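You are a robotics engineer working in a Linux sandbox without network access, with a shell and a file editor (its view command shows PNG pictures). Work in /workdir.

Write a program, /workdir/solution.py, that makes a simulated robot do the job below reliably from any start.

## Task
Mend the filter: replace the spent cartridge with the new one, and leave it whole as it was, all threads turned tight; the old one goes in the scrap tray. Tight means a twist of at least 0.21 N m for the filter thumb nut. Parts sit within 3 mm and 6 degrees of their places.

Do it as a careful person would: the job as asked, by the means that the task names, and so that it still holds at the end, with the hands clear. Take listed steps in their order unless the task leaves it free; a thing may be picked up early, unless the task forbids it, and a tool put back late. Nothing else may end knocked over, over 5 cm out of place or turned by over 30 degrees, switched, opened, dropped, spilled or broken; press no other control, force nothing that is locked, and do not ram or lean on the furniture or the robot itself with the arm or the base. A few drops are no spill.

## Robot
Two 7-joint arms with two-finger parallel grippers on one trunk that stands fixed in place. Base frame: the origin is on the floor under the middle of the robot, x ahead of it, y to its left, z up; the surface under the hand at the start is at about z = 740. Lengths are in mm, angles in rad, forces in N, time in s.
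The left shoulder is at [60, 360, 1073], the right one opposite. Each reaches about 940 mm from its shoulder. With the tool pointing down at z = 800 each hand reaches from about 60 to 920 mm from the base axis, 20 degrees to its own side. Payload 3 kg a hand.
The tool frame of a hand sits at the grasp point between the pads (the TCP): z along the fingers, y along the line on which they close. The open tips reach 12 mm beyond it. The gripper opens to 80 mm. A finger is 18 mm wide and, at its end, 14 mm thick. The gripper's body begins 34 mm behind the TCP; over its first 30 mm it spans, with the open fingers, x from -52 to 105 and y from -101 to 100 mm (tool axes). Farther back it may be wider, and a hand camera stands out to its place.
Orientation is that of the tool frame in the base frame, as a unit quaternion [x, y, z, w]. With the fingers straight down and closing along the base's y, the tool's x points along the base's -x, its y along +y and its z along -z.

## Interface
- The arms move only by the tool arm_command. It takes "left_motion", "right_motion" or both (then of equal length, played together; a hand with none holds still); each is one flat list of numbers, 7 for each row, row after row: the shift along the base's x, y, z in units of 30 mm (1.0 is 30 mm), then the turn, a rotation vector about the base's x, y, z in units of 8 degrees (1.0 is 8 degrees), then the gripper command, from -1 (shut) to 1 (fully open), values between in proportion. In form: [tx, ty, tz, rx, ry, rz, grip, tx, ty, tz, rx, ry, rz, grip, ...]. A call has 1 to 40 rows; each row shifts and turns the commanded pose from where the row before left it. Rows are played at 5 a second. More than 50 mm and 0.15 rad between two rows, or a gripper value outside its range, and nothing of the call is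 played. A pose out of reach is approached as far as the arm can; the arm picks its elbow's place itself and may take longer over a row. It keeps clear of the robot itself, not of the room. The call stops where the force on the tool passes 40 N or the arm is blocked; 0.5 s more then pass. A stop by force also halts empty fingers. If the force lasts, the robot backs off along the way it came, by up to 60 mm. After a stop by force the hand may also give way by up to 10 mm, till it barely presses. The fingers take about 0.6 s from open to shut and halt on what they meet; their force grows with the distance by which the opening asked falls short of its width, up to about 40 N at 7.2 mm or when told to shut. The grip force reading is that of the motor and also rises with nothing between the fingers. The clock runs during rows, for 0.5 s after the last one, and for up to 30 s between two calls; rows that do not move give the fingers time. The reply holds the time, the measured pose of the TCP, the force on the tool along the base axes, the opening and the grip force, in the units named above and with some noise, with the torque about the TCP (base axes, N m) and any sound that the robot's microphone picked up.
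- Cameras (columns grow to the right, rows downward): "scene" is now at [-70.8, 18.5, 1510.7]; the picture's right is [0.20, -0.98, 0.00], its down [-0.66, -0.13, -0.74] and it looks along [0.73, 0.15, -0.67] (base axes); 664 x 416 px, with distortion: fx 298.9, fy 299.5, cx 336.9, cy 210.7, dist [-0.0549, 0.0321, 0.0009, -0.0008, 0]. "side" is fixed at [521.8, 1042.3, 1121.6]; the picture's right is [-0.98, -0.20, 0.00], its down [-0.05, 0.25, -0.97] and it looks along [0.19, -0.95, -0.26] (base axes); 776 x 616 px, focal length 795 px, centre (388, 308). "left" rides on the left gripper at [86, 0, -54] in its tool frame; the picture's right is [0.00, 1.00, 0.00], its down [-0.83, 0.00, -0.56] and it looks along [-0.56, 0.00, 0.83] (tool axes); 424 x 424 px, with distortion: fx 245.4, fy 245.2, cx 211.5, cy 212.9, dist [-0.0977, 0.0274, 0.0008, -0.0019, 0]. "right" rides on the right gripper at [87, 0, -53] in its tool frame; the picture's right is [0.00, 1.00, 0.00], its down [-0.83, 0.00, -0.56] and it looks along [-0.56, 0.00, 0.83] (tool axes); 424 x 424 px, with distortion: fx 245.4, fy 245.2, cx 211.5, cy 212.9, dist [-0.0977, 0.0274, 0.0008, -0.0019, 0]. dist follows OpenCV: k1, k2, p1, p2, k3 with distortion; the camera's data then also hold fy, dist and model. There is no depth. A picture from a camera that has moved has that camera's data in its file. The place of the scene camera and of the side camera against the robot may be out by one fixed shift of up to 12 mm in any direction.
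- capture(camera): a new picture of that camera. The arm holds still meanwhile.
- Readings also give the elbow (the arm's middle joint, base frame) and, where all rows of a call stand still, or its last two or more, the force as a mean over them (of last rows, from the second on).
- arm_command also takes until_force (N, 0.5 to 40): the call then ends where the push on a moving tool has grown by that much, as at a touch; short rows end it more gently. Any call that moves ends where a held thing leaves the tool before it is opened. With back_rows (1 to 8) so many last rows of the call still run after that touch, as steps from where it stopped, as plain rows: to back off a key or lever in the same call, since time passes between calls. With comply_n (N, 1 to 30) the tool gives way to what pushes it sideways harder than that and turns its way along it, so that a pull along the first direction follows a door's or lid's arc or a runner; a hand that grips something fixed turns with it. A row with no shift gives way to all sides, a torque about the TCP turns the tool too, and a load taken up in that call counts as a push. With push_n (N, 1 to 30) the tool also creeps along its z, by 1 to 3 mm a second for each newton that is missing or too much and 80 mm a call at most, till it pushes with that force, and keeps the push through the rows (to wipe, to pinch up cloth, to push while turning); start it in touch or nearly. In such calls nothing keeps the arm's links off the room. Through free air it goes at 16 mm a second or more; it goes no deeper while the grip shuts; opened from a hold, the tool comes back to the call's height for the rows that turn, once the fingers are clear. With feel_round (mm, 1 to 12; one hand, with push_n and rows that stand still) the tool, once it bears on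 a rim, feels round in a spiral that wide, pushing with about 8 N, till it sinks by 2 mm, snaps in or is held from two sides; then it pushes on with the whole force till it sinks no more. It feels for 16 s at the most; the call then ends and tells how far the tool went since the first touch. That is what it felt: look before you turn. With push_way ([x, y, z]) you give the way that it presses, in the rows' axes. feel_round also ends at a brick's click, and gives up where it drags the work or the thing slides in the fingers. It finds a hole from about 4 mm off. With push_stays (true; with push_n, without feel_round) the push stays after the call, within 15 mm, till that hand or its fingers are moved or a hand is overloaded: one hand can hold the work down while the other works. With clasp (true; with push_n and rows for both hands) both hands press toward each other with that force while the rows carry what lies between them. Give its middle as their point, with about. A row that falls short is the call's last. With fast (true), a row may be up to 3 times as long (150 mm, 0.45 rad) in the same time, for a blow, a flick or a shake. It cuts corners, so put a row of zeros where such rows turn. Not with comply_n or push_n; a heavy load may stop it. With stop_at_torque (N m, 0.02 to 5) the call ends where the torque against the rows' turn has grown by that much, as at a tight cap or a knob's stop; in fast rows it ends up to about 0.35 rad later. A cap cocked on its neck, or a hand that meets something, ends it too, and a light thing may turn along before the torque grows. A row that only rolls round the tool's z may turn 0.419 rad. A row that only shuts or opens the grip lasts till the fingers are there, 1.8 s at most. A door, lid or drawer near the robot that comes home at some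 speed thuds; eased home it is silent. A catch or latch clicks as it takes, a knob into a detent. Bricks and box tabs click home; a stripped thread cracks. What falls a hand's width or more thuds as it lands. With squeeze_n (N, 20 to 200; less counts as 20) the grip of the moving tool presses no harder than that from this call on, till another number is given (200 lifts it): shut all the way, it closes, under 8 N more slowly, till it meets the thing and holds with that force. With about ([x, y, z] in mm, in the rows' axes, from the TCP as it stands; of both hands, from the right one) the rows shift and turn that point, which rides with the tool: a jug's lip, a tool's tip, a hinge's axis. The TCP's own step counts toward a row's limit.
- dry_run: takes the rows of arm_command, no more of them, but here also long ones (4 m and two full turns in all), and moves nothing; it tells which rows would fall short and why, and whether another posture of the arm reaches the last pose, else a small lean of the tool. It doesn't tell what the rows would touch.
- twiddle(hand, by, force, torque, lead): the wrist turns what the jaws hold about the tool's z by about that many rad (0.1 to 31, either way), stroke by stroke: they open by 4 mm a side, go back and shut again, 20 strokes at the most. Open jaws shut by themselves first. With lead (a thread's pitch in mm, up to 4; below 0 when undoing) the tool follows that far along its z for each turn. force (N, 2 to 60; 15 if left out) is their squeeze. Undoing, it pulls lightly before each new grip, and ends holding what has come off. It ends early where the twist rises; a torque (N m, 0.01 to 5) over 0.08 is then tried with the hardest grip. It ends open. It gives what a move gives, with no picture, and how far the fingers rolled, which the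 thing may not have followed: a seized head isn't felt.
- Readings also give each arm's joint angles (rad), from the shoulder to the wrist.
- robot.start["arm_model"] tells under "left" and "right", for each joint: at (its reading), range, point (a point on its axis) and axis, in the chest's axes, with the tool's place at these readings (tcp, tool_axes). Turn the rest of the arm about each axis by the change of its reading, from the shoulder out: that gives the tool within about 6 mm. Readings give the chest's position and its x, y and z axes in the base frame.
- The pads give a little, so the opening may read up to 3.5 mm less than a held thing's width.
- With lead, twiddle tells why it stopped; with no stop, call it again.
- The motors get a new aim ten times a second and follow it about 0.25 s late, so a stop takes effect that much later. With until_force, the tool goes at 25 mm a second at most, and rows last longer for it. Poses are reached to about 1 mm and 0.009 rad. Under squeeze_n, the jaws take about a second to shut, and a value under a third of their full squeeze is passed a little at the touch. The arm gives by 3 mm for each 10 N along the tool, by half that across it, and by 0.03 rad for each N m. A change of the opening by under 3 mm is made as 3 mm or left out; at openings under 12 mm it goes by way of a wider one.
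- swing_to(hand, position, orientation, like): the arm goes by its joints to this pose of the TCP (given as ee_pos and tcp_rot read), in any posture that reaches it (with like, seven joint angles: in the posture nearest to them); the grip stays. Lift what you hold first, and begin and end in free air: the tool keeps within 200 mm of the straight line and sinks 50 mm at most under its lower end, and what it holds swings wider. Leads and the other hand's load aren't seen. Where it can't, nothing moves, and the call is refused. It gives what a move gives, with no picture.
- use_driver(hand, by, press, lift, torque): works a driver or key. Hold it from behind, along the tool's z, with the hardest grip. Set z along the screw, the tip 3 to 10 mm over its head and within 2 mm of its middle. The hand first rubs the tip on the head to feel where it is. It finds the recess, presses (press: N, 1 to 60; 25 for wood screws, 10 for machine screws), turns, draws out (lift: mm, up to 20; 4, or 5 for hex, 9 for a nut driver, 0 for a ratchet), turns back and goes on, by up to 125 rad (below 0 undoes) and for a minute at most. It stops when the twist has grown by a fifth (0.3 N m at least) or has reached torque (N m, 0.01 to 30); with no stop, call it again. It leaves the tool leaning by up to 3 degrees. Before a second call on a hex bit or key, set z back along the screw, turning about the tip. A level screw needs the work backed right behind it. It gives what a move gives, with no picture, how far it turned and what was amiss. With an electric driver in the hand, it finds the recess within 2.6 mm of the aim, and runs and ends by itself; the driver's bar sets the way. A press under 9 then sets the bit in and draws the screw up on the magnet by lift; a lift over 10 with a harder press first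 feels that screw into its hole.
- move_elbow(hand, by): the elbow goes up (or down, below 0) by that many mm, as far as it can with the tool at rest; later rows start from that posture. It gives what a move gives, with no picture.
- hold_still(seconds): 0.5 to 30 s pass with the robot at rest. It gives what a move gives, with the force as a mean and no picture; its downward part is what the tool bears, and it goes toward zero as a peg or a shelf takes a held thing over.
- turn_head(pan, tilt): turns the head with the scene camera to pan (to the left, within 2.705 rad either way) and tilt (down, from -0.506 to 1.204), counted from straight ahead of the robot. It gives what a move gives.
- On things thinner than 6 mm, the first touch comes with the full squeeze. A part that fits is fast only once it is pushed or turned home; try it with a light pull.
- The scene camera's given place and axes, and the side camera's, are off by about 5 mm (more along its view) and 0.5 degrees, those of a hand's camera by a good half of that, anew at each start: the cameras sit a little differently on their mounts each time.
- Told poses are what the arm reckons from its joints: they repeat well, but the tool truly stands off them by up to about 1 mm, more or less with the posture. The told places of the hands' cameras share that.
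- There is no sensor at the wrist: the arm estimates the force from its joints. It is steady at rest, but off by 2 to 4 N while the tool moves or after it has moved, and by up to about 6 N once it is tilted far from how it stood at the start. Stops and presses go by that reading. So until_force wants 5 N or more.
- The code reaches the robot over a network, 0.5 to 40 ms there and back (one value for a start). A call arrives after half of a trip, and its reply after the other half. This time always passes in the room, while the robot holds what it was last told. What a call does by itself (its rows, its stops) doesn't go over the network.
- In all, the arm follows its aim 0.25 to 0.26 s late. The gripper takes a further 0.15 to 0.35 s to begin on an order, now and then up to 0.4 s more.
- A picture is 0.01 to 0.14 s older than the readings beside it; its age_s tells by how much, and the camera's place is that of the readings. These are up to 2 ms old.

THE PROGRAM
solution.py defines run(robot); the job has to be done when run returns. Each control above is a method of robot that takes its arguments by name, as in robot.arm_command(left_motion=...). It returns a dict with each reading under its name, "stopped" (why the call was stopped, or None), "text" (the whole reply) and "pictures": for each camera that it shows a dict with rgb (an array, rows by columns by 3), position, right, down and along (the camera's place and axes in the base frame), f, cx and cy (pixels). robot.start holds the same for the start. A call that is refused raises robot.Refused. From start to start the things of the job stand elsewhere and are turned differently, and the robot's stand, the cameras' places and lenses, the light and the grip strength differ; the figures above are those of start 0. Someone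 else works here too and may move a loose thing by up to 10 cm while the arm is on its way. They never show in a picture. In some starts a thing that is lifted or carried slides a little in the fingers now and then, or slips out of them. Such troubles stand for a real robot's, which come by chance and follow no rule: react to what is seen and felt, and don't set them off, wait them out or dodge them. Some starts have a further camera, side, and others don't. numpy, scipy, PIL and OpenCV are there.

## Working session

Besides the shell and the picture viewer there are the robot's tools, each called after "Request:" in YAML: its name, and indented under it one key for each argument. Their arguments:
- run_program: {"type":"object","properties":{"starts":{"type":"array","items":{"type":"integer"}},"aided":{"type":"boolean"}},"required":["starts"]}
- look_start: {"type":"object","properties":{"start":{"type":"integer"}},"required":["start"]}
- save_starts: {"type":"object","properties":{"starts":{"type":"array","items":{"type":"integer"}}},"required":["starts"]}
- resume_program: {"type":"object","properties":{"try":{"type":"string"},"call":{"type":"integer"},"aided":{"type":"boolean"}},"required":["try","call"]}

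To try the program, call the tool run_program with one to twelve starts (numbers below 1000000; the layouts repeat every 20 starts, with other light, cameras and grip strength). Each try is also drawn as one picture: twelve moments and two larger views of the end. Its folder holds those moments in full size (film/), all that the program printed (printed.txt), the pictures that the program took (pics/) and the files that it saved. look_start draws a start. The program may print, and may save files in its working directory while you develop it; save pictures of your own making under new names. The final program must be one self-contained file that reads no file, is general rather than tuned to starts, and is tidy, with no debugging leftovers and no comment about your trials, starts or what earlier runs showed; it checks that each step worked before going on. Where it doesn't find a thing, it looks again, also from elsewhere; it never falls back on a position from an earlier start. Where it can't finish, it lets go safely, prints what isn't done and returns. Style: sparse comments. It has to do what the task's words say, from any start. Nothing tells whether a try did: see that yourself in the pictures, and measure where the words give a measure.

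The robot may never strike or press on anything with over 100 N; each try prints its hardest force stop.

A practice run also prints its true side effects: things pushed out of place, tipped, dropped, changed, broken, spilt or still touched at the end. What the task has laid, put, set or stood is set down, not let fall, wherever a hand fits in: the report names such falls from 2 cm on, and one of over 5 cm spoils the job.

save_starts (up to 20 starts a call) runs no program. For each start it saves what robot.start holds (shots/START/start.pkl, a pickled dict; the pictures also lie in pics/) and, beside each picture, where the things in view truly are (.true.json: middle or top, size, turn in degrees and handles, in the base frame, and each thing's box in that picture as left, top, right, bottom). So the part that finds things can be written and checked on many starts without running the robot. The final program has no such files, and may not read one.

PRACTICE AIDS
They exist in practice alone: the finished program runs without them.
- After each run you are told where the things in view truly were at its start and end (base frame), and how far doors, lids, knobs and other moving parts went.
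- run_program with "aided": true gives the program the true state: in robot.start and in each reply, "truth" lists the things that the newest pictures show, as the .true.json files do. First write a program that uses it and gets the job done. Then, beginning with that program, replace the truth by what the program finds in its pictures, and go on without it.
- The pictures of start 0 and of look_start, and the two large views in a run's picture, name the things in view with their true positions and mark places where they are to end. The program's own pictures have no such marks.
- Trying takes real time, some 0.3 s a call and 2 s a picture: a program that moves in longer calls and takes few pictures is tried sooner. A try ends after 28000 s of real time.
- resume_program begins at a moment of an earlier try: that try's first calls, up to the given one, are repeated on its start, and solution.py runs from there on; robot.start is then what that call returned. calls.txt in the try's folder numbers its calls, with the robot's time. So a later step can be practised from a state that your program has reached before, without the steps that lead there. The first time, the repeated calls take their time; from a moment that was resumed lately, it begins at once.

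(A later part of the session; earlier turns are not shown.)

```bash
cd /workdir && cat src/core.py
```

```text
"""Changes the cartridge of a water filter.

The thumb nut, the bowl and the pressure plate come off and are set aside, the spent cartridge goes
into the scrap tray, and the filter is built up again around the new one. Things are found by fitting
their outlines to the pictures. A pose is six numbers: a point and a direction. Units: mm and degrees.
"""
import copy
from collections import namedtuple
from contextlib import suppress
from itertools import product

import cv2
import numpy as np
from scipy.spatial.transform import Rotation as Rot

UP = np.array([0.0, 0.0, 1.0])
TABLE, BOARD, TRAY_FLOOR, BASE, BLOCK, ROD_TOP = 740, 749, 753, 757, 791, 906


def unit(v):
    return v / np.maximum(np.linalg.norm(v, axis=-1, keepdims=True), 1e-9)


def heading(degrees):
    a = np.radians(degrees)
    return np.stack([np.cos(a), np.sin(a), 0 * a], -1)


def azimuth(v):
    return np.degrees(np.arctan2(v[1], v[0]))


def apart(a, b):
    return np.hypot(a[..., 0] - b[..., 0], a[..., 1] - b[..., 1])


def lean_of(pose):
    return np.degrees(np.arccos(np.clip(unit(pose[3:])[2], -1, 1)))


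def rings(pose, profile):
    """Points on circles (radius, height) round the axis of a pose."""
    across = unit(np.cross(pose[3:], [0.3, 0.9, 0.1]))
    ring = heading(np.arange(0, 360, 30.0))[:, :2] @ [across, np.cross(pose[3:], across)]
    return np.concatenate([pose[:3] + z * pose[3:] + r * ring for r, z in profile])


# ---------------------------------------------------------------- pictures and outlines

def colour(light=0.0, blue=0.0, red=0.0):
    """Weights of the log colour channels; steps in such a mix don't depend on exposure or cast."""
    return tuple(light / 3 + blue * np.array([-0.6, -0.4, 1.0]) + red * np.array([1.0, -1.0, 0.0]))


GREY = colour(light=1)
Edges = namedtuple('Edges', 'pixel normal length outer')


class View:
    """A picture with its camera; a hand's own fingers and palm are masked out.

    In a signed view an outline has to differ from its surroundings the way that its colour says.
    """

    def __init__(self, pic, mount=(0,) * 6, opening=None, signed=True):
        self.told = np.array(pic['position'], float), np.array([pic['right'], pic['down'], pic['along']], float)
        self.focal = np.array([pic['f'], pic.get('fy', pic['f'])])
        self.centre = np.array([pic['cx'], pic['cy']])
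        self.dist = np.array(pic.get('dist', [0.0] * 5), float)
        self.log = np.log(np.asarray(pic['rgb'], np.float32) + 10)
        self.free = np.zeros(self.log.shape[:2], bool)
        self.free[2:-2, 2:-2] = True
        if opening is not None:
            rows, cols = np.indices(self.free.shape)
            self.free &= (rows < 380) & ((rows < 271) | (abs(cols - self.centre[0]) < 1.03 * opening - 7))
        self.taken = np.zeros_like(self.free)
        self.signed = signed
        self.cache = {}
        self.remount(mount)

    def less(self, things):
        """The same view, in which the outlines of these things count for nothing else."""
        mask = np.zeros(self.free.shape, np.uint8)
        for thing in things:
            pixel, normal, length, outer = (x[0] for x in thing.shape[0].edges(self, thing.pose[None]))
            along = normal[:, ::-1] * [-1, 1] * (np.minimum(length, 40)[:, None] / 2 + 1)
            strokes = np.stack([pixel - along, pixel + along], 1)[outer]
            cv2.polylines(mask, np.rint(strokes).astype(np.int32), False, 1, 6)
        view = copy.copy(self)
        view.taken = mask > 0
        return view

    def share(self, thing):
        """How much of a thing's outline lies in the picture."""
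        e = thing.shape[0].edges(self, thing.pose[None])
        return np.sum(e.length * self.free[self.index(e.pixel)]) / (np.sum(e.length) + 1e-6)

    def remount(self, mount):
        eye, axes = self.told
        self.eye = eye + np.asarray(mount[:3]) @ axes
        self.axes = Rot.from_rotvec(mount[3:]).as_matrix() @ axes

    def local(self, points):
        return (points - self.eye) @ self.axes.T

    def pixel(self, local):
        depth = np.maximum(local[..., 2], 5)
        x, y = np.clip(local[..., 0] / depth, -2, 2), np.clip(local[..., 1] / depth, -2, 2)
        k1, k2, p1, p2 = self.dist[:4]
        r2 = x * x + y * y
        k = 1 + r2 * (k1 + k2 * r2)
        return np.stack([x * k + 2 * p1 * x * y + p2 * (r2 + 2 * x * x),
                         y * k + 2 * p2 * x * y + p1 * (r2 + 2 * y * y)], -1) * self.focal + self.centre

    def rays(self, pixels):
        flat = cv2.undistortPoints(((pixels - self.centre) / self.focal).reshape(-1, 1, 2), np.eye(3), self.dist)
        return np.c_[flat[:, 0], np.ones(len(flat))] @ self.axes

    def index(self, pixels):
        h, w = self.free.shape
        at = np.rint(pixels).astype(int)
        return np.clip(at[..., 1], 0, h - 1), np.clip(at[..., 0], 0, w - 1)

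    def where(self, points):
        return self.index(self.pixel(self.local(points)))

    def shade(self, mix, blur):
        if (mix, blur) not in self.cache:
            self.cache[mix, blur] = cv2.GaussianBlur(self.log @ np.float32(mix), (0, 0), blur)
        return self.cache[mix, blur]

    def blue(self, points):
        return np.median(self.shade(colour(blue=1), 1.2)[self.where(points)])

    def brown(self, blur):
        """Where most pixels are not much redder, bluer or lighter than the table."""
        limits = (colour(red=1), 0.42), (colour(blue=1), 0.2), (GREY, 0.2)
        shades = [(self.shade(mix, 1.2), limit) for mix, limit in limits]
        inside = np.all([shade < np.median(shade[:270]) + limit for shade, limit in shades], 0)
        return cv2.GaussianBlur(np.float32(inside), (0, 0), blur) > 0.7

    def slope(self, mix, blur):
        """Gradient of a colour mix, scaled so that a step peaks at its own height."""
        if (mix, blur, 'slope') not in self.cache:
            down, right = np.gradient(self.shade(mix, blur))
            self.cache[mix, blur, 'slope'] = np.dstack([right, down]) * np.float32(2.5 * np.hypot(blur, 1))
        return self.cache[mix, blur, 'slope']

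    def edges(self, point, tangent, outward, shown, outer):
        """Projects short pieces of edge that are given in the camera's axes."""
        plane = np.cross(tangent, point)
        plane *= np.where(np.sum(plane * outward, -1, keepdims=True) < 0, -1, 1)
        size = np.hypot(plane[..., 0], plane[..., 1]) + 1e-9
        length = self.focal[0] * size / np.maximum(point[..., 2], 5) ** 2
        return Edges(self.pixel(point), plane[..., :2] / size[..., None], length * shown * np.where(outer, 1, 0.35),
                     outer)


class Turned:
    """Rims and flanks of a turned part at (centre, axis); its profile runs from bore to bore, foot first.

    Seen from under the foot, the foot's rim looks wider by `lip`.
    """

    def __init__(self, profile, mixes, contrast, opaque=True, blur=1.2, lip=0):
        self.profile, self.mixes, self.contrast, self.opaque, self.blur = profile, mixes, contrast, opaque, blur
        self.screens = profile[1:-1] if opaque else []
        runs = np.diff(profile, axis=0)
        normals = np.degrees(np.arctan2(-runs[:, 0], runs[:, 1]))
        normals = np.r_[normals[0], normals, normals[-1]]
        rows = []
        for k, (r, z) in enumerate(profile):
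            if normals[k + 1] >= normals[k]:
                n = int(np.clip(2 * r, 12, 36))
                rows += [(r, z, (i + 0.5) * 360 / n, *normals[k:k + 2], 0, 2 * np.pi * r / n) for i in range(n)]
            if abs(normals[k + 1]) < 1:
                n = int(np.clip(runs[k, 1] / 5, 2, 14))
                step = runs[k, 1] / n
                rows += [(r, z + (i + 0.5) * step, 0, 0, 0, side, step) for i in range(n) for side in (-1, 1)]
        self.r, self.z, angle, a, b, self.side, self.step = np.array(rows, float).T
        self.lip = lip * (self.z == profile[0][1])
        self.round, self.a, self.b = (heading(x).T[:2] for x in (angle, a, b))

    def edges(self, view, poses):
        centre, axis = view.local(poses[:, :3]), unit(poses[:, 3:]) @ view.axes.T
        height = -np.sum(centre * axis, 1, keepdims=True)
        toward = -centre - height * axis
        away = np.linalg.norm(toward, axis=1, keepdims=True) + 1e-6
        frame = np.stack([toward / away, np.cross(axis, toward / away), axis], 1)
        flank, r = self.side != 0, self.r + self.lip * (height < self.z)
        c = np.where(flank, np.minimum(r / away, 1), self.round[0])
        s = np.where(flank, self.side * np.sqrt(1 - c * c), self.round[1])
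        a, b = (n[0] * (away * c - r) + n[1] * (height - self.z) > 0 for n in (self.a, self.b))
        outer = np.where(flank, away > r, a != b)
        shown = (outer | (a & b & ~flank & self.opaque)) & (r * view.focal[0] > 3.2 * np.hypot(away, height))
        for radius, z in self.screens:
            t = (z - self.z) / (height - self.z + 1e-6)
            crosses = np.hypot(r * c * (1 - t) + t * away, r * s * (1 - t)) < radius - 0.2
            shown &= ~(crosses & (t > 1e-3))
            outer &= ~(crosses & (t < -1e-3))

        def vector(out, around, along):
            return np.stack([out * c - around * s, out * s + around * c, along + 0 * c], -1) @ frame
        return view.edges(centre[:, None] + vector(r, 0, self.z), vector(0, self.step * ~flank, self.step * flank),
                          vector(self.a[0] + self.b[0], 0, self.a[1] + self.b[1]), shown, outer)


class Slab:
    """Outline of a level box at (centre of its foot, direction of its length)."""

    def __init__(self, length, width, low, high, corner, mixes, contrast):
        self.mixes, self.contrast, self.blur = mixes, contrast, 1.2
        rows = []
        for turn, depth, span in ((0, length, width), (90, width, length), (180, length, width), (270, width, length)):
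            out, along = heading(turn), heading(turn + 90)
            n = int(np.clip(span / 9, 8, 20))
            step = (span - 2 * corner) / n
            for k in np.arange(n) - (n - 1) / 2:
                rows += [(out * depth / 2 + along * k * step + z * UP, along * step, out, face)
                         for z, face in ((low, -UP), (high, UP))]
        self.elements = np.array(rows).transpose(1, 0, 2)

    def edges(self, view, poses):
        x = unit(poses[:, 3:] * [1, 1, 0])
        frame = np.stack([x, np.cross(UP, x), UP + 0 * x], 1) @ view.axes.T
        point, tangent, a, b = (e @ frame for e in self.elements)
        point = point + view.local(poses[:, :3])[:, None]
        outer = (np.sum(a * point, -1) < 0) != (np.sum(b * point, -1) < 0)
        return view.edges(point, tangent, a + b, outer, outer)


def support(piece, view, poses, blur=0):
    """A piece's edges at each pose, the length of each that is in the picture, and how well it is seen there."""
    e = piece.edges(view, poses)
    at = view.index(e.pixel)
    slopes = [view.slope(mix, max(blur, piece.blur))[at] for mix in (GREY, *piece.mixes)]
    across = np.array([-np.einsum('...k,...k', g, e.normal) for g in slopes])
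    power = np.array([np.einsum('...k,...k', g, g) for g in slopes])
    floor = np.array([0.1] + [piece.contrast] * len(piece.mixes))[:, None, None] ** 2
    aligned = (2 * across ** 2 - power) / (power + floor)
    rim = np.max((across * abs(across) / (power + floor))[1:] if view.signed else aligned, 0)
    return e, e.length * view.free[at], np.where(view.taken[at], 0, np.where(e.outer, rim, aligned[0]))


def agreement(shape, view, poses, blur=0):
    """How well the picture bears out the shape at each pose: about 0 for clutter, 1 at best."""
    poses = np.atleast_2d(poses)
    if len(poses) > 600:
        return np.concatenate([agreement(shape, view, p, blur) for p in np.array_split(poses, len(poses) // 300)])
    total = seen = whole = 0
    for piece in shape:
        e, shown, match = support(piece, view, poses, blur)
        total += np.sum(shown * match, 1)
        seen += np.sum(shown, 1)
        whole += np.sum(e.length, 1)
    return total / np.maximum(seen, 0.75 * whole + 1e-6)


def merit(thing, view, pose):
    """The agreement at one pose. A brown thing has to show all round, since any strip of table has two sides."""
    score = agreement(thing.shape, view, pose)[0]
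    if not thing.brown:
        return score
    e, shown, match = support(thing.shape[0], view, pose[None])
    weights = shown[0, :, None] * (e.normal[0] @ heading(np.arange(0, 180, 7.5))[:, :2].T) ** 2
    return min(score, np.min(match[0] @ weights / (weights.sum(0) + 1e-6)) + 0.15)


def nearest_edges(view, piece, e, reach):
    """For each piece of edge, the distance along its normal to the picture's edge, and a weight."""
    pixel, normal, length, outer = (x[0] for x in e)
    steps = np.arange(-reach, reach + 0.1, 0.5)
    at = (pixel[:, None] + steps[:, None] * normal[:, None]).astype(np.float32)
    blur = max(piece.blur, 2 * (reach > 5))
    grey, *own = (-np.sum(cv2.remap(view.slope(mix, blur), at, None, cv2.INTER_LINEAR) * normal[:, None], -1)
                  for mix in (GREY, *piece.mixes))
    rim = np.max(own, 0) / piece.contrast
    if not view.signed:
        rim = np.maximum(np.max(np.abs(own), 0) / piece.contrast, abs(grey) / 0.2)
    strength = np.where(outer[:, None], rim, abs(grey) / 0.1)
    left, mid, right = strength[:, :-2], strength[:, 1:-1], strength[:, 2:]
    peaks = np.where((mid > left) & (mid >= right), mid * np.exp(-(steps[1:-1] / reach) ** 2), 0)
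    best = np.arange(len(at)), peaks.argmax(1)
    left, mid, right = left[best], mid[best], right[best]
    offset = steps[1:-1][best[1]] + 0.25 * np.clip((right - left) / np.maximum(2 * mid - left - right, 1e-6), -1, 1)
    weight = np.minimum(length / 4, 1) * view.free[view.index(pixel)] * (peaks[best] > 0)
    return offset, weight * mid * mid / (mid * mid + 1)


def settle(model, start, spread, reaches=(6, 4, 3, 2.5)):
    """Robust least squares of the edges that model(x) lists onto the pictures' edges.

    `spread` says how far each of x may stray from `start`.
    """
    start, spread = np.array(start, float), np.array(spread, float)
    x, loose = start.copy(), np.flatnonzero(spread)
    for reach in reaches:
        now = model(x)
        offset, weight = (np.concatenate(c) for c in zip(*(nearest_edges(*item, reach) for item in now)))
        slopes = np.zeros((len(offset), len(loose)))
        for column, k in enumerate(loose):
            nudged = model(x + np.eye(len(x))[k] * spread[k] / 1000)
            slopes[:, column] = 1000 * np.concatenate([np.sum((b.pixel - a.pixel) * a.normal, -1)[0]
                                                       for (_, _, a), (_, _, b) in zip(now, nudged)])
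        step = np.zeros(len(loose))
        for scale in (reach / 1.5, reach / 2, reach / 3, reach / 3):
            w = weight / (1 + ((offset - slopes @ step) / scale) ** 2) ** 2
            step = np.linalg.solve(slopes.T @ (w[:, None] * slopes) + np.eye(len(loose)),
                                   slopes.T @ (w * offset) - (x - start)[loose] / spread[loose])
        x[loose] += step * spread[loose]
    return x


def outline(shape, views, pose):
    return [(view, piece, piece.edges(view, pose[None])) for view in views for piece in shape]


Match = namedtuple('Match', 'score pose')
POSSIBLE, LIKELY, SURE = 0.35, 0.47, 0.6


def refine(thing, views, pose, spread, reaches=(6, 4, 3, 2.5)):
    """Fits a thing to the pictures. It keeps its lean unless the last number of the spread frees that."""
    def posed(x):
        return np.r_[x[:3], unit(x[3:] if spread[5] else np.r_[unit(x[3:5]) * np.hypot(*pose[3:5]), pose[5]])]
    fitted = posed(settle(lambda x: outline(thing.shape, views, posed(x)), pose, spread, reaches))
    return Match(np.mean([merit(thing, view, fitted) for view in views]), fitted)


def best(matches):
    return max(matches, key=lambda m: m.score, default=Match(0.0, None))


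# ---------------------------------------------------------------- the things of the job

class Fixture:
    """A box-like thing that stands level at a known height."""

    brown = False

    def __init__(self, name, shape, level, size, period, step):
        self.name, self.shape, self.levels, self.size = name, shape, [level], size
        self.stances = [(0, heading(np.arange(0, period, step)))]
        self.pose = None

    def spread(self, pose):
        return [10, 10, 0, 0.1, 0.1, 0]


class Part:
    """A turned part. `grips` is the TCP's height over its centre with the tool upright and at 45 degrees."""

    levels = [TABLE, BOARD, TRAY_FLOOR, BASE, BLOCK]
    brown = False

    def __init__(self, name, shape, radius, height, seat, width, grips, tilt, leans):
        self.name, self.shape, self.size, self.radius, self.height = name, shape, radius, radius, height
        self.width, self.grips, self.tilt = width, grips, tilt
        self.profile = np.array(shape[0].profile, float)
        self.profile[:, 0] *= radius / self.profile[:, 0].max()
        self.seat = seat + height / 2
        self.tall, self.two_ended = height > 2 * radius, 180 not in leans
        self.stances = []
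        for lean in leans:
            ways = heading(np.arange(0, 180 if self.two_ended else 360, 15.0) if 0 < lean < 180 else np.zeros(1))
            self.stances.append((self.rest(lean), ways * np.sin(np.radians(lean)) + UP * np.cos(np.radians(lean))))
        self.pose = None

    def obstacle(self):
        lean = lean_of(self.pose)
        top = self.pose[2] + self.rest(180 - lean)
        if not 10 < lean < 170:
            return column(self.pose, top, self.radius)
        length = self.height * np.sin(np.radians(lean)) + 2 * self.radius * abs(self.pose[5])
        return column(self.pose, top, 0, length, 2 * self.radius, unit(self.pose[3:5]))

    def handicap(self, pose):
        """What a flat part's score loses when its boss is up, since the boss's rims show only faintly."""
        taper = self.profile[1, 0] - self.profile[-2, 0]
        return 0 if self.tall else 0.012 * max(taper * pose[5], 0)

    def points(self, pose):
        return rings(pose, [*self.profile, self.profile[1] * [0.6, 1]])

    def rest(self, lean):
        """Height of the centre over the lowest point."""
        return np.max(self.profile @ [np.sin(np.radians(lean)), -np.cos(np.radians(lean))])

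    def spread(self, pose):
        turn = 0.3 * (abs(pose[5]) < 0.99)
        return [10, 10, 0, turn, turn, 0]


def make_things():
    blue = colour(blue=1)
    tube = [(5.5, -37.5), (20.8, -37.5), (20.8, 37.5), (5.5, 37.5)]
    board = Fixture('board', [Slab(600, 250, 0, 9, 0, [colour(light=0.7, blue=1)], 0.15)], TABLE, 55, 180, 4)
    head = Fixture('filter head', [Slab(150, 130, 8, 8.5, 0, [blue], 0.12),
                                   Slab(79, 79, 12.5, 41, 6, [colour(light=-1)], 0.25)], BOARD, 65, 180, 7.5)
    tray = Fixture('scrap tray', [Slab(120, 120, 0, 30, 10, [colour(red=1)], 0.25)], BOARD, 60, 90, 10)
    knob = Turned([(4, -8), (8, -8), (8, -5.5), (14.1, -2), (14.1, 7.6), (4, 7.6)],
                  [colour(light=-0.7, blue=0.6)], 0.25)
    glass = Turned([(5, -48.5), (27.2, -48.5), (27.2, 44), (24.5, 48.5), (5, 48.5)], [blue], 0.06, False, 2, 1.8)
    hole = Turned([(0, 47.9), (5, 47.9), (5, 48.1), (0, 48.1)], [colour(blue=-1)], 0.05, False)
    disc = Turned([(4.5, -8), (22.1, -8), (22.1, -3), (12, -3), (12, 8), (4.5, 8)], [colour(blue=-1)], 0.25)
    brown = Turned(tube, [colour(light=-0.3, red=2), colour(red=-0.5), colour(light=0.7), colour(light=-0.7)], 0.12)
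    white = Turned(tube, [blue, colour(light=0.3)], 0.12)
    nut = Part('thumb nut', [knob], radius=14.3, height=16, seat=888, width=28.5,
               grips=(6.5, 9.5), tilt=0, leans=(0, 45, 90, 180))
    bowl = Part('bowl', [glass, hole, hole], radius=29, height=97, seat=BLOCK, width=58,
                grips=(36.5, 29.5), tilt=0, leans=(0, 90, 180))
    plate = Part('pressure plate', [disc], radius=22, height=16, seat=866, width=24,
                 grips=(12, 15), tilt=0, leans=(0, 90, 135, 180))
    spent, new = (Part(name, [shape], radius=21, height=75, seat=BLOCK, width=42,
                       grips=(23.5, 23.5), tilt=45, leans=(0, 90))
                  for name, shape in (('spent cartridge', brown), ('new cartridge', white)))
    spent.brown = True
    return board, head, tray, nut, bowl, plate, spent, new


def column(at, top, radius=0.0, length=0.0, width=0.0, way=(1.0, 0.0)):
    """An obstacle: a rounded rectangle that reaches up to `top`."""
    return [at[0], at[1], way[0], way[1], length / 2, width / 2, radius, top]


def gaps(points, columns):
    x, y, c, s, length, width, radius, _ = np.asarray(columns, float).T
    dx, dy = points[:, :1] - x, points[:, 1:2] - y
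    return np.hypot(np.maximum(abs(dx * c + dy * s) - length, 0), np.maximum(abs(dy * c - dx * s) - width, 0)) - radius


class Bench:
    """What is known of where everything is."""

    def __init__(self):
        self.board, self.head, self.tray, *self.parts = make_things()
        self.nut, self.bowl, self.plate, self.spent, self.new = self.parts
        self.stack = [self.spent, self.plate, self.bowl, self.nut]

    def loose(self):
        return [part for part in self.parts if part.pose is not None and part not in self.stack]

    def under(self, part):
        """What lies under this part in the mended filter."""
        order = [self.new, self.plate, self.bowl, self.nut]
        return order[:order.index(part)] if part in order else []

    def seated(self, part):
        return np.r_[self.head.pose[:2], part.seat, UP]

    def put_head(self, pose):
        for part in self.stack:
            if part.pose is None:
                part.pose = np.r_[pose[:2], part.seat, UP]
            else:
                part.pose[:2] += pose[:2] - self.head.pose[:2]
        self.head.pose = pose

    def place(self, back, left, z=TABLE):
        """A point given from the board's middle: away from the robot, and to its left."""
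        along = self.board.pose[3:] * np.sign(self.board.pose[4])
        return np.r_[self.board.pose[:2], z] + back * np.cross(along, UP) + left * along

    def surfaces(self):
        """Table, board, filter head, tray floor, and the leaflet's stand behind the board."""
        if self.board.pose is None:
            return [column((600, 0), TABLE, length=800, width=1200)]
        way, head = self.board.pose[3:], self.head.pose
        found = [column(self.place(0, -55), TABLE, 0, 1170, 800, way), column(self.board.pose, BOARD, 0, 600, 250, way),
                 column(head, BASE, 0, 150, 130, head[3:]), column(head, BLOCK, 0, 80, 80, head[3:]),
                 column(self.place(270, 245), BLOCK + 1, 0, 630, 240, way)]
        if self.tray.pose is not None:
            found.append(column(self.tray.pose, TRAY_FLOOR, 0, 116, 116, self.tray.pose[3:]))
        return found

    def obstacles(self, without=()):
        """What the hands must keep clear of: also a wall on the right, clutter on the left and the leaning leaflet."""
        found = self.surfaces() + [column((0, 0), TABLE, 3000)]
        if self.board.pose is not None:
            way, head = self.board.pose[3:], self.head.pose
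            found += [column(head, 783, 0, 152, 16, head[3:]), column(head, 797, 37), column(head, ROD_TOP, 4),
                      column(self.place(100, 900), 1010, 0, 520, 800, way),
                      column(self.place(0, -760), 2000, 0, 200, 2000, way)]
            found += [column(self.place(270 + (z - TABLE) * 0.53, 245), z + 28, 0, 630, 240, way)
                      for z in range(BLOCK, 1000, 28)]
        if self.tray.pose is not None:
            for out in heading(azimuth(self.tray.pose[3:]) + np.arange(0, 360, 90)):
                found.append(column(self.tray.pose[:3] + 58.5 * out, BOARD + 30, 0, 3, 120, out))
        return np.array(found + [p.obstacle() for p in self.parts if p.pose is not None and p not in without])

    def floor(self, points):
        columns = np.array(self.surfaces())
        return np.max(np.where(gaps(np.atleast_2d(points), columns) <= 0, columns[:, -1], 0), 1)

    def rise(self, points, beside, above, without=()):
        """How far these points have to go up to be clear of everything; below 0 if they have room to spare."""
        columns = self.obstacles(without)
        return np.max(np.where(gaps(points, columns) < beside, columns[:, -1] + above - points[:, 2:], -1000))

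    def propped(self, part, pose):
        """Whether a part could stay in this odd pose: something has to hold it up, and it can't sink in."""
        points, columns = part.points(pose), self.obstacles([part])
        lowest = self.floor(points).min()
        near = columns[np.any(gaps(points, columns) < 4, 0), -1]
        return near.max() > lowest > 0 and points[:, 2].min() > lowest - 3

    def has_room(self, thing, pose, share=0.4):
        """Whether that share of a part's thickness would be clear of the filter and the tray's walls there."""
        if thing not in self.parts or self.board.pose is None:
            return True
        thick = min(thing.radius, thing.height / 2)
        core = pose[:3] + np.outer([-1, 0, 1], pose[3:]) * (thing.height / 2 - thick)
        columns = self.obstacles([thing, *self.loose()])
        beside, above = np.maximum(gaps(core, columns), 0), np.maximum(core[:, 2:] - columns[:, -1], 0)
        return np.hypot(beside, above).min() > share * thick

    def in_tray(self, part):
        inside = column(self.tray.pose, 0, 0, 90, 90, self.tray.pose[3:])
        low = part.pose[2] - part.rest(lean_of(part.pose)) < TRAY_FLOOR + 6
        return low and gaps(part.pose[None], [inside])[0, 0] <= 0

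    def unexplained(self, view, thing):
        known = [t for t in (self.head, self.tray, *self.loose()) if t.pose is not None and t is not thing]
        return view.less(known) if thing in self.parts else view

    def search(self, thing, view, near=None, radius=150):
        """The best matches of a thing at rest in a picture, two for each way in which it can lie."""
        view = self.unexplained(view, thing)
        middle = np.r_[near[:2], TABLE + 25] if near is not None else view.eye + view.axes[2] * (
            view.eye[2] - TABLE) / max(-view.axes[2, 2], 0.5)
        size = thing.size * view.focal[0] / np.linalg.norm(view.eye - middle)
        blur = min((1.2, 2, 3, 4.5, 6), key=lambda b: abs(b - 0.2 * size))
        piece = thing.shape[0]
        stands_out = np.max([view.shade(mix, round(size / 2.5, 1)) - view.shade(mix, round(min(2.5 * size, 70)))
                             for mix in piece.mixes], 0)
        stride = int(np.ceil(1.2 * blur))
        likely = (stands_out > 0.25 * piece.contrast) | (thing is self.board)
        if thing.brown:
            likely &= view.brown(size / 2.5)
        pixels = stride * np.argwhere((view.free & likely)[::stride, ::stride])
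        if not len(pixels):
            return []
        rays = view.rays(pixels[np.argsort(-stands_out[tuple(pixels.T)])][:, ::-1].astype(float))
        rays = rays[rays[:, 2] < -0.2]
        levels, rays = np.tile(thing.levels, len(rays)), np.repeat(rays, len(thing.levels), 0)
        matches = []
        for height, ways in thing.stances:
            points = view.eye + rays * ((levels + height - view.eye[2]) / rays[:, 2])[:, None]
            floor = self.floor(points)
            valid = floor == levels if thing in self.parts else (floor > 0) & (floor <= BLOCK)
            if near is not None:
                valid &= apart(points, near) < radius
            points = points[valid][:60000 // len(ways)]
            if not len(points):
                continue
            poses = np.c_[np.repeat(points, len(ways), 0), np.tile(ways, (len(points), 1))]
            scores = agreement(thing.shape, view, poses, blur)
            for _ in range(2):
                pose = poses[scores.argmax()]
                matches.append(refine(thing, [view], pose, thing.spread(pose), (2 * blur + 2, blur + 3, 4, 3, 2.5)))
                scores[apart(poses, pose) < 0.7 * thing.size] = -1
        return sorted((m for m in matches if self.has_room(thing, m.pose)), key=lambda m: -m.score)

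    def track(self, thing, view, tolerance):
        """Checks a thing against a picture and follows it if it has moved. False if it isn't seen there."""
        match = refine(thing, [self.unexplained(view, thing)], thing.pose, thing.spread(thing.pose))
        if match.score < SURE:
            moved = best(self.search(thing, view, thing.pose))
            if moved.score > max(LIKELY, match.score + 0.12):
                match = moved
        if match.score < LIKELY:
            return False
        if apart(match.pose, thing.pose) > tolerance or abs(match.pose[3:] @ thing.pose[3:]) < 0.99:
            if thing is self.head:
                self.put_head(match.pose)
            else:
                thing.pose = match.pose
        return True

    def refresh(self, view):
        for thing in (self.head, self.tray, *self.loose()):
            if view.share(thing) > 0.7:
                self.track(thing, view, 4)
```

Request:
run_program:
  starts: [145,146,147,148,150,151,152,153,154,155,156,157]

```text
start 145: the program ran to its end; ended at 802 s after 295 calls; force stops 0; side effects: none; picture: runs/045_start145/film.png
truly, at the start (base frame, mm): filter head middle [727.0, 63.0, 828.0], turned -74.0 degrees; new cartridge middle [632.0, -71.0, 786.0], turned -85.0 degrees; pressure plate middle [727.0, 63.0, 874.0], turned -74.0 degrees; filter bowl middle [727.0, 63.0, 840.0], turned -74.0 degrees; filter thumb nut middle [727.0, 63.0, 896.0], turned -74.0 degrees; spent cartridge middle [727.0, 63.0, 828.0], turned -74.0 degrees; scrap top [675.0, 262.0, 753.0], turned -86.0 degrees; scrap tray middle [675.0, 262.0, 764.0], turned -86.0 degrees
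truly, at the end (base frame, mm): filter head middle [727.0, 63.0, 828.0], turned -75.0 degrees; new cartridge middle [727.0, 63.0, 828.0], turned -91.0 degrees; pressure plate middle [727.0, 63.0, 874.0], turned -76.0 degrees; filter bowl middle [727.0, 63.0, 840.0], turned -75.0 degrees; filter thumb nut middle [727.0, 63.0, 896.0], turned -68.0 degrees; spent cartridge middle [668.0, 259.0, 790.0], turned -61.0 degrees; scrap top [675.0, 262.0, 753.0], turned -86.0 degrees
The filter has its new cartridge and is tight; the spent one is in the scrap tray.

start 146: the program ran to its end; ended at 850 s after 316 calls; force stops 0; side effects: none; picture: runs/045_start146/film.png
truly, at the start (base frame, mm): filter head middle [716.0, -9.0, 828.0], turned -84.0 degrees; new cartridge middle [554.0, -253.0, 786.0], turned 62.0 degrees; pressure plate middle [716.0, -9.0, 874.0], turned -84.0 degrees; filter bowl middle [716.0, -9.0, 840.0], turned -84.0 degrees; filter thumb nut middle [716.0, -9.0, 896.0], turned -84.0 degrees; spent cartridge middle [716.0, -9.0, 828.0], turned -84.0 degrees; scrap top [643.0, 174.0, 753.0], turned -91.0 degrees; scrap tray middle [643.0, 174.0, 764.0], turned -91.0 degrees; filter parts board middle [679.0, -27.0, 744.0], turned -91.0 degrees
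truly, at the end (base frame, mm): filter head middle [716.0, -9.0, 828.0], turned -84.0 degrees; new cartridge middle [717.0, -9.0, 828.0], turned 77.0 degrees; pressure plate middle [717.0, -9.0, 874.0], turned -82.0 degrees; filter bowl middle [717.0, -9.0, 840.0], turned -84.0 degrees; filter thumb nut middle [716.0, -9.0, 896.0], turned -76.0 degrees; spent cartridge middle [629.0, 178.0, 790.0], turned -82.0 degrees; scrap top [643.0, 174.0, 753.0], turned -91.0 degrees
The filter has its new cartridge and is tight; the spent one is in the scrap tray.

start 147: the program ran to its end; ended at 812 s after 292 calls; force stops 0; side effects: none; picture: runs/045_start147/film.png
truly, at the start (base frame, mm): filter head middle [615.0, -1.0, 828.0], turned -112.0 degrees; new cartridge middle [582.0, -140.0, 786.0], turned 137.0 degrees; pressure plate middle [615.0, -1.0, 874.0], turned -112.0 degrees; filter bowl middle [615.0, -1.0, 840.0], turned -112.0 degrees; filter thumb nut middle [615.0, -1.0, 896.0], turned -112.0 degrees; spent cartridge middle [615.0, -1.0, 828.0], turned -112.0 degrees; scrap top [618.0, 175.0, 753.0], turned -96.0 degrees; scrap tray middle [618.0, 175.0, 764.0], turned -96.0 degrees; water filter leaflet middle [913.0, 230.0, 873.0], turned -91.0 degrees
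truly, at the end (base frame, mm): filter head middle [614.0, -1.0, 828.0], turned -112.0 degrees; new cartridge middle [614.0, 0.0, 828.0], turned 151.0 degrees; pressure plate middle [614.0, 0.0, 874.0], turned -111.0 degrees; filter bowl middle [615.0, -1.0, 840.0], turned -112.0 degrees; filter thumb nut middle [614.0, -1.0, 896.0], turned 81.0 degrees; spent cartridge middle [598.0, 169.0, 790.0], turned -108.0 degrees; scrap top [618.0, 175.0, 753.0], turned -96.0 degrees
The filter has its new cartridge and is tight; the spent one is in the scrap tray.

start 148: the program ran to its end; ended at 795 s after 291 calls; force stops 0; side effects: none; picture: runs/045_start148/film.png
truly, at the start (base frame, mm): filter head middle [671.0, 48.0, 828.0], turned -96.0 degrees; new cartridge middle [648.0, -155.0, 786.0], turned 74.0 degrees; pressure plate middle [671.0, 48.0, 874.0], turned -96.0 degrees; filter bowl middle [671.0, 48.0, 840.0], turned -96.0 degrees; filter thumb nut middle [671.0, 48.0, 896.0], turned -96.0 degrees; spent cartridge middle [671.0, 48.0, 828.0], turned -96.0 degrees; scrap top [653.0, 232.0, 753.0], turned -93.0 degrees; scrap tray middle [653.0, 232.0, 764.0], turned -93.0 degrees
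truly, at the end (base frame, mm): filter head middle [670.0, 48.0, 828.0], turned -96.0 degrees; new cartridge middle [671.0, 47.0, 828.0], turned 89.0 degrees; pressure plate middle [670.0, 47.0, 874.0], turned -97.0 degrees; filter bowl middle [670.0, 47.0, 840.0], turned -147.0 degrees; filter thumb nut middle [670.0, 48.0, 896.0], turned -91.0 degrees; spent cartridge middle [639.0, 233.0, 790.0], turned -84.0 degrees; scrap top [653.0, 232.0, 753.0], turned -93.0 degrees
The filter has its new cartridge and is tight; the spent one is in the scrap tray.

start 150: the program ran to its end; ended at 803 s after 296 calls; force stops 0; side effects: none; picture: runs/045_start150/film.png
truly, at the start (base frame, mm): filter head middle [674.0, 65.0, 828.0], turned -76.0 degrees; new cartridge middle [585.0, -197.0, 786.0], turned 78.0 degrees; pressure plate middle [674.0, 65.0, 874.0], turned -76.0 degrees; filter bowl middle [674.0, 65.0, 840.0], turned -76.0 degrees; filter thumb nut middle [674.0, 65.0, 896.0], turned -76.0 degrees; spent cartridge middle [674.0, 65.0, 828.0], turned -76.0 degrees; scrap top [664.0, 237.0, 753.0], turned -99.0 degrees; scrap tray middle [664.0, 237.0, 764.0], turned -99.0 degrees
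truly, at the end (base frame, mm): filter head middle [672.0, 64.0, 828.0], turned -77.0 degrees; new cartridge middle [673.0, 63.0, 828.0], turned 91.0 degrees; pressure plate middle [672.0, 64.0, 874.0], turned -77.0 degrees; filter bowl middle [672.0, 63.0, 840.0], turned -77.0 degrees; filter thumb nut middle [672.0, 64.0, 896.0], turned -67.0 degrees; spent cartridge middle [647.0, 237.0, 790.0], turned -55.0 degrees; scrap top [664.0, 237.0, 753.0], turned -99.0 degrees
The filter has its new cartridge and is tight; the spent one is in the scrap tray.

start 151: the program ran to its end; ended at 840 s after 311 calls; force stops 0; side effects: none; picture: runs/045_start151/film.png
truly, at the start (base frame, mm): filter head middle [723.0, 80.0, 828.0], turned -105.0 degrees; new cartridge middle [701.0, -97.0, 786.0], turned -58.0 degrees; pressure plate middle [723.0, 80.0, 874.0], turned -105.0 degrees; filter bowl middle [723.0, 80.0, 840.0], turned -105.0 degrees; filter thumb nut middle [723.0, 80.0, 896.0], turned -105.0 degrees; spent cartridge middle [723.0, 80.0, 828.0], turned -105.0 degrees; scrap top [700.0, 257.0, 753.0], turned -92.0 degrees; scrap tray middle [700.0, 257.0, 764.0], turned -92.0 degrees
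truly, at the end (base frame, mm): filter head middle [723.0, 82.0, 828.0], turned -106.0 degrees; new cartridge middle [724.0, 81.0, 828.0], turned -58.0 degrees; pressure plate middle [723.0, 81.0, 874.0], turned -106.0 degrees; filter bowl middle [724.0, 81.0, 840.0], turned -105.0 degrees; filter thumb nut middle [723.0, 82.0, 896.0], turned -97.0 degrees; spent cartridge middle [689.0, 256.0, 790.0], turned -90.0 degrees; scrap top [701.0, 258.0, 753.0], turned -92.0 degrees
Setback: the bowl has moved
The filter has its new cartridge and is tight; the spent one is in the scrap tray.

start 152: the program ran to its end; ended at 843 s after 321 calls; force stops 0; side effects: none; picture: runs/045_start152/film.png
truly, at the start (base frame, mm): filter head middle [655.0, -69.0, 828.0], turned -108.0 degrees; new cartridge middle [524.0, -135.0, 786.0], turned 43.0 degrees; pressure plate middle [655.0, -69.0, 874.0], turned -108.0 degrees; filter bowl middle [655.0, -69.0, 840.0], turned -108.0 degrees; filter thumb nut middle [655.0, -69.0, 896.0], turned -108.0 degrees; spent cartridge middle [655.0, -69.0, 828.0], turned -108.0 degrees; scrap top [607.0, 117.0, 753.0], turned -93.0 degrees; scrap tray middle [607.0, 117.0, 764.0], turned -93.0 degrees; filter parts board middle [635.0, -85.0, 744.0], turned -93.0 degrees
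truly, at the end (base frame, mm): filter head middle [654.0, -69.0, 828.0], turned -108.0 degrees; new cartridge middle [655.0, -69.0, 828.0], turned 44.0 degrees; pressure plate middle [654.0, -68.0, 874.0], turned -47.0 degrees; filter bowl middle [655.0, -69.0, 840.0], turned -107.0 degrees; filter thumb nut middle [654.0, -69.0, 896.0], turned -89.0 degrees; spent cartridge middle [593.0, 117.0, 790.0], turned -89.0 degrees; scrap top [606.0, 117.0, 753.0], turned -93.0 degrees
Setback: the pressure plate has moved
The filter has its new cartridge and is tight; the spent one is in the scrap tray.

start 153: the program ran to its end; ended at 851 s after 317 calls; force stops 0; side effects: none; picture: runs/045_start153/film.png
truly, at the start (base frame, mm): filter head middle [755.0, 90.0, 828.0], turned -96.0 degrees; new cartridge middle [706.0, -124.0, 786.0], turned -141.0 degrees; pressure plate middle [755.0, 90.0, 874.0], turned -96.0 degrees; filter bowl middle [755.0, 90.0, 840.0], turned -96.0 degrees; filter thumb nut middle [755.0, 90.0, 896.0], turned -96.0 degrees; spent cartridge middle [755.0, 90.0, 828.0], turned -96.0 degrees; scrap top [708.0, 286.0, 753.0], turned -92.0 degrees; scrap tray middle [708.0, 286.0, 764.0], turned -92.0 degrees; filter parts board middle [742.0, 84.0, 744.0], turned -92.0 degrees
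truly, at the end (base frame, mm): filter head middle [754.0, 89.0, 828.0], turned -96.0 degrees; new cartridge middle [754.0, 88.0, 828.0], turned -121.0 degrees; pressure plate middle [755.0, 89.0, 874.0], turned -97.0 degrees; filter bowl middle [754.0, 89.0, 840.0], turned -102.0 degrees; filter thumb nut middle [754.0, 89.0, 896.0], turned -98.0 degrees; spent cartridge middle [704.0, 285.0, 790.0], turned -83.0 degrees; scrap top [708.0, 285.0, 753.0], turned -92.0 degrees
Setback: the thumb nut slipped out
Setback: the new cartridge slipped out
The filter has its new cartridge and is tight; the spent one is in the scrap tray.

start 154: the program ran to its end; ended at 836 s after 315 calls; force stops 0; side effects: none; picture: runs/045_start154/film.png
truly, at the start (base frame, mm): filter head middle [606.0, -15.0, 828.0], turned -82.0 degrees; new cartridge middle [601.0, -238.0, 786.0], turned -61.0 degrees; pressure plate middle [606.0, -15.0, 874.0], turned -82.0 degrees; filter bowl middle [606.0, -15.0, 840.0], turned -82.0 degrees; filter thumb nut middle [606.0, -15.0, 896.0], turned -82.0 degrees; spent cartridge middle [606.0, -15.0, 828.0], turned -82.0 degrees; scrap top [604.0, 203.0, 753.0], turned -90.0 degrees; filter parts board middle [642.0, 2.0, 744.0], turned -90.0 degrees; scrap tray middle [604.0, 203.0, 764.0], turned -90.0 degrees
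truly, at the end (base frame, mm): filter head middle [606.0, -15.0, 828.0], turned -82.0 degrees; new cartridge middle [607.0, -16.0, 828.0], turned -46.0 degrees; pressure plate middle [607.0, -16.0, 874.0], turned -77.0 degrees; filter bowl middle [607.0, -16.0, 840.0], turned -81.0 degrees; filter thumb nut middle [606.0, -15.0, 896.0], turned -62.0 degrees; spent cartridge middle [626.0, 210.0, 790.0], turned -77.0 degrees; scrap top [604.0, 203.0, 753.0], turned -90.0 degrees
The filter has its new cartridge and is tight; the spent one is in the scrap tray.

start 155: the program ran to its end; ended at 835 s after 319 calls; force stops 0; side effects: none; picture: runs/045_start155/film.png
truly, at the start (base frame, mm): filter head middle [644.0, -29.0, 828.0], turned -78.0 degrees; new cartridge middle [625.0, -210.0, 786.0], turned -116.0 degrees; pressure plate middle [644.0, -29.0, 874.0], turned -78.0 degrees; filter bowl middle [644.0, -29.0, 840.0], turned -78.0 degrees; filter thumb nut middle [644.0, -29.0, 896.0], turned -78.0 degrees; spent cartridge middle [644.0, -29.0, 828.0], turned -78.0 degrees; scrap top [602.0, 153.0, 753.0], turned -91.0 degrees; scrap tray middle [602.0, 153.0, 764.0], turned -91.0 degrees; water filter leaflet middle [895.0, 203.0, 873.0], turned -92.0 degrees; filter parts board middle [638.0, -48.0, 744.0], turned -91.0 degrees
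truly, at the end (base frame, mm): filter head middle [643.0, -29.0, 828.0], turned -78.0 degrees; new cartridge middle [644.0, -29.0, 828.0], turned -115.0 degrees; pressure plate middle [644.0, -29.0, 874.0], turned -77.0 degrees; filter bowl middle [644.0, -29.0, 840.0], turned -77.0 degrees; filter thumb nut middle [643.0, -29.0, 896.0], turned -63.0 degrees; spent cartridge middle [591.0, 153.0, 790.0], turned -74.0 degrees; scrap top [602.0, 153.0, 753.0], turned -91.0 degrees
The filter has its new cartridge and is tight; the spent one is in the scrap tray.

start 156: the program ran to its end; ended at 847 s after 328 calls; force stops 0; side effects: none; picture: runs/045_start156/film.png
truly, at the start (base frame, mm): filter head middle [690.0, -85.0, 828.0], turned -78.0 degrees; new cartridge middle [577.0, -273.0, 786.0], turned -99.0 degrees; pressure plate middle [690.0, -85.0, 874.0], turned -78.0 degrees; filter bowl middle [690.0, -85.0, 840.0], turned -78.0 degrees; filter thumb nut middle [690.0, -85.0, 896.0], turned -78.0 degrees; spent cartridge middle [690.0, -85.0, 828.0], turned -78.0 degrees; scrap top [639.0, 141.0, 753.0], turned -87.0 degrees; scrap tray middle [639.0, 141.0, 764.0], turned -87.0 degrees; water filter leaflet middle [968.0, 129.0, 873.0], turned -87.0 degrees
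truly, at the end (base frame, mm): filter head middle [690.0, -85.0, 828.0], turned -78.0 degrees; new cartridge middle [691.0, -86.0, 828.0], turned -104.0 degrees; pressure plate middle [691.0, -86.0, 874.0], turned -77.0 degrees; filter bowl middle [691.0, -86.0, 840.0], turned -78.0 degrees; filter thumb nut middle [690.0, -85.0, 896.0], turned -61.0 degrees; spent cartridge middle [629.0, 140.0, 790.0], turned -62.0 degrees; scrap top [639.0, 141.0, 753.0], turned -87.0 degrees
Setback: the new cartridge slipped out
The filter has its new cartridge and is tight; the spent one is in the scrap tray.

start 157: the program ran to its end; ended at 842 s after 304 calls; force stops 0; side effects: none; picture: runs/045_start157/film.png
truly, at the start (base frame, mm): filter head middle [722.0, 124.0, 828.0], turned -92.0 degrees; new cartridge middle [557.0, -37.0, 786.0], turned 43.0 degrees; pressure plate middle [722.0, 124.0, 874.0], turned -92.0 degrees; filter bowl middle [722.0, 124.0, 840.0], turned -92.0 degrees; filter thumb nut middle [722.0, 124.0, 896.0], turned -92.0 degrees; spent cartridge middle [722.0, 124.0, 828.0], turned -92.0 degrees; scrap top [649.0, 311.0, 753.0], turned -93.0 degrees; scrap tray middle [649.0, 311.0, 764.0], turned -93.0 degrees
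truly, at the end (base frame, mm): filter head middle [719.0, 124.0, 828.0], turned -92.0 degrees; new cartridge middle [718.0, 124.0, 828.0], turned 57.0 degrees; pressure plate middle [718.0, 124.0, 874.0], turned -93.0 degrees; filter bowl middle [719.0, 123.0, 840.0], turned -92.0 degrees; filter thumb nut middle [719.0, 124.0, 896.0], turned -97.0 degrees; spent cartridge middle [645.0, 310.0, 790.0], turned -75.0 degrees; scrap top [647.0, 312.0, 753.0], turned -93.0 degrees
The filter has its new cartridge and is tight; the spent one is in the scrap tray.
```

View /workdir/runs/045_start153/film.png

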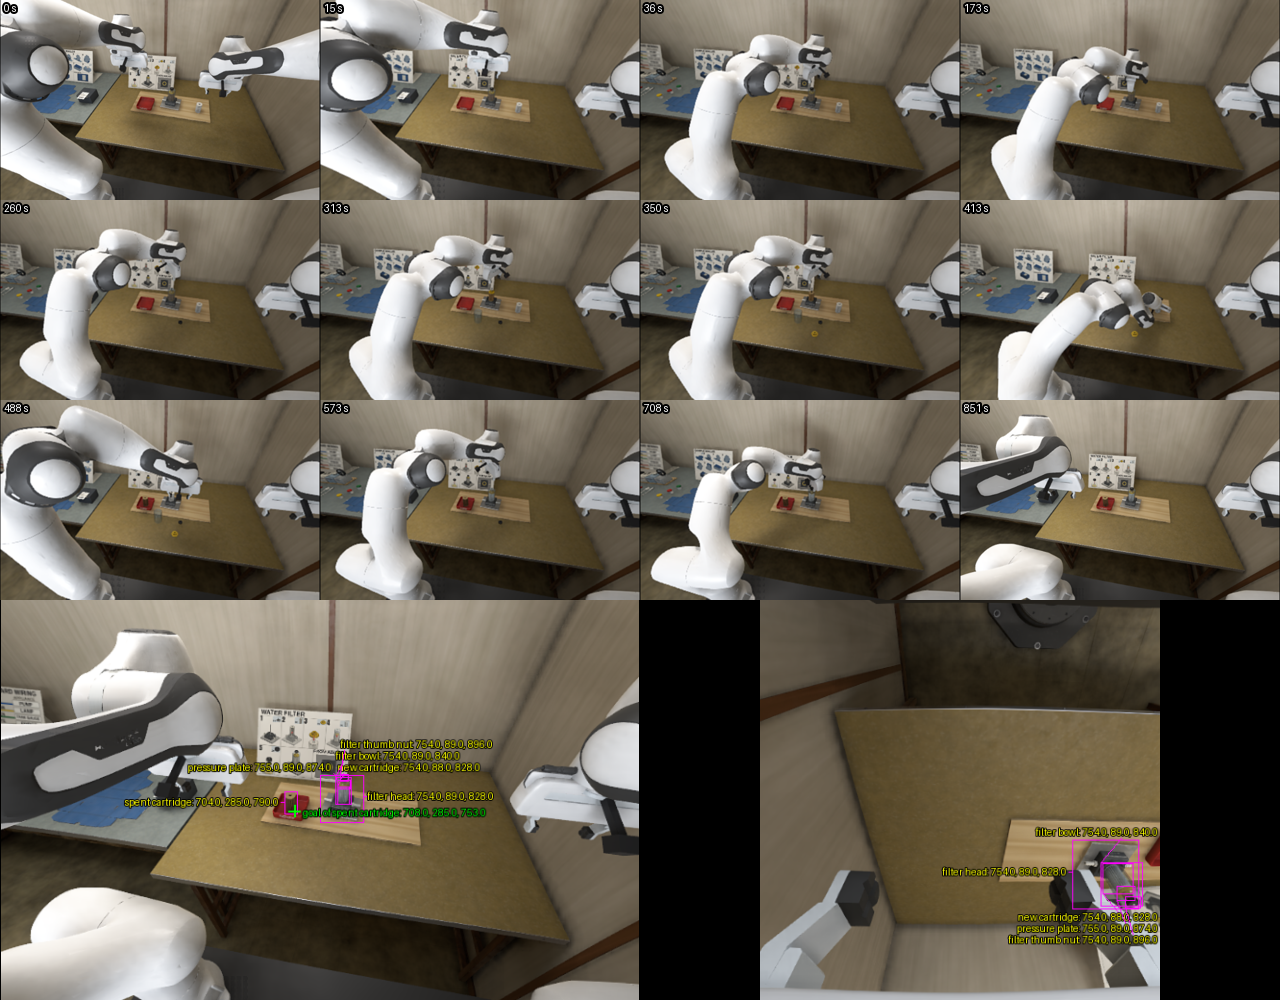

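```bash
cd /workdir && ls runs/045_start153 && cat runs/045_start153/printed.txt && grep -n -i "twiddle" runs/045_start153/calls.txt | cut -c1-260 && tail -60 runs/045_start153/calls.txt | cut -c1-200
```

```text
calls.txt
film
film.png
pics
printed.txt
solution.py
Setback: the thumb nut slipped out
Setback: the new cartridge slipped out
The filter has its new cartridge and is tight; the spent one is in the scrap tray.
34:34 109.8 s twiddle
35:35 172.8 s twiddle
36:36 233.2 s twiddle
281:281 707.9 s twiddle
282:282 772.2 s twiddle
283:283 808.3 s twiddle
258 610.5 s arm_command
259 610.5 s capture
260 612.2 s arm_command
261 612.2 s dry_run
262 613.2 s arm_command
263 619.5 s arm_command
264 619.5 s capture
265 619.6 s capture
266 620.3 s arm_command
267 621.3 s arm_command
268 623.9 s arm_command
269 624.6 s arm_command
270 626.1 s arm_command
271 627.2 s arm_command
272 628.3 s arm_command
273 630.5 s arm_command
274 630.5 s capture
275 634.3 s arm_command
276 634.3 s capture
277 636.6 s arm_command
278 636.6 s capture
279 638.9 s arm_command
280 640.8 s arm_command
281 707.9 s twiddle
282 772.2 s twiddle
283 808.3 s twiddle
284 809.5 s arm_command
285 810.6 s arm_command
286 811.7 s arm_command
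287 811.7 s capture
288 815.5 s arm_command
289 815.5 s capture
290 817.7 s arm_command
291 817.7 s capture
292 819.9 s arm_command
293 821.9 s arm_command
294 822.6 s arm_command
295 823.3 s arm_command
296 824.0 s arm_command
297 824.7 s arm_command
298 825.5 s arm_command
299 826.2 s arm_command
300 826.9 s arm_command
301 827.6 s arm_command
302 829.2 s arm_command
303 830.0 s arm_command
304 830.7 s arm_command
305 831.4 s arm_command
306 832.1 s arm_command
307 832.8 s arm_command
308 833.6 s arm_command
309 834.7 s arm_command
310 836.1 s arm_command
311 839.3 s arm_command
312 839.3 s capture
313 844.3 s arm_command
314 844.3 s capture
315 846.3 s arm_command
316 846.3 s capture
317 851.0 s arm_command
```

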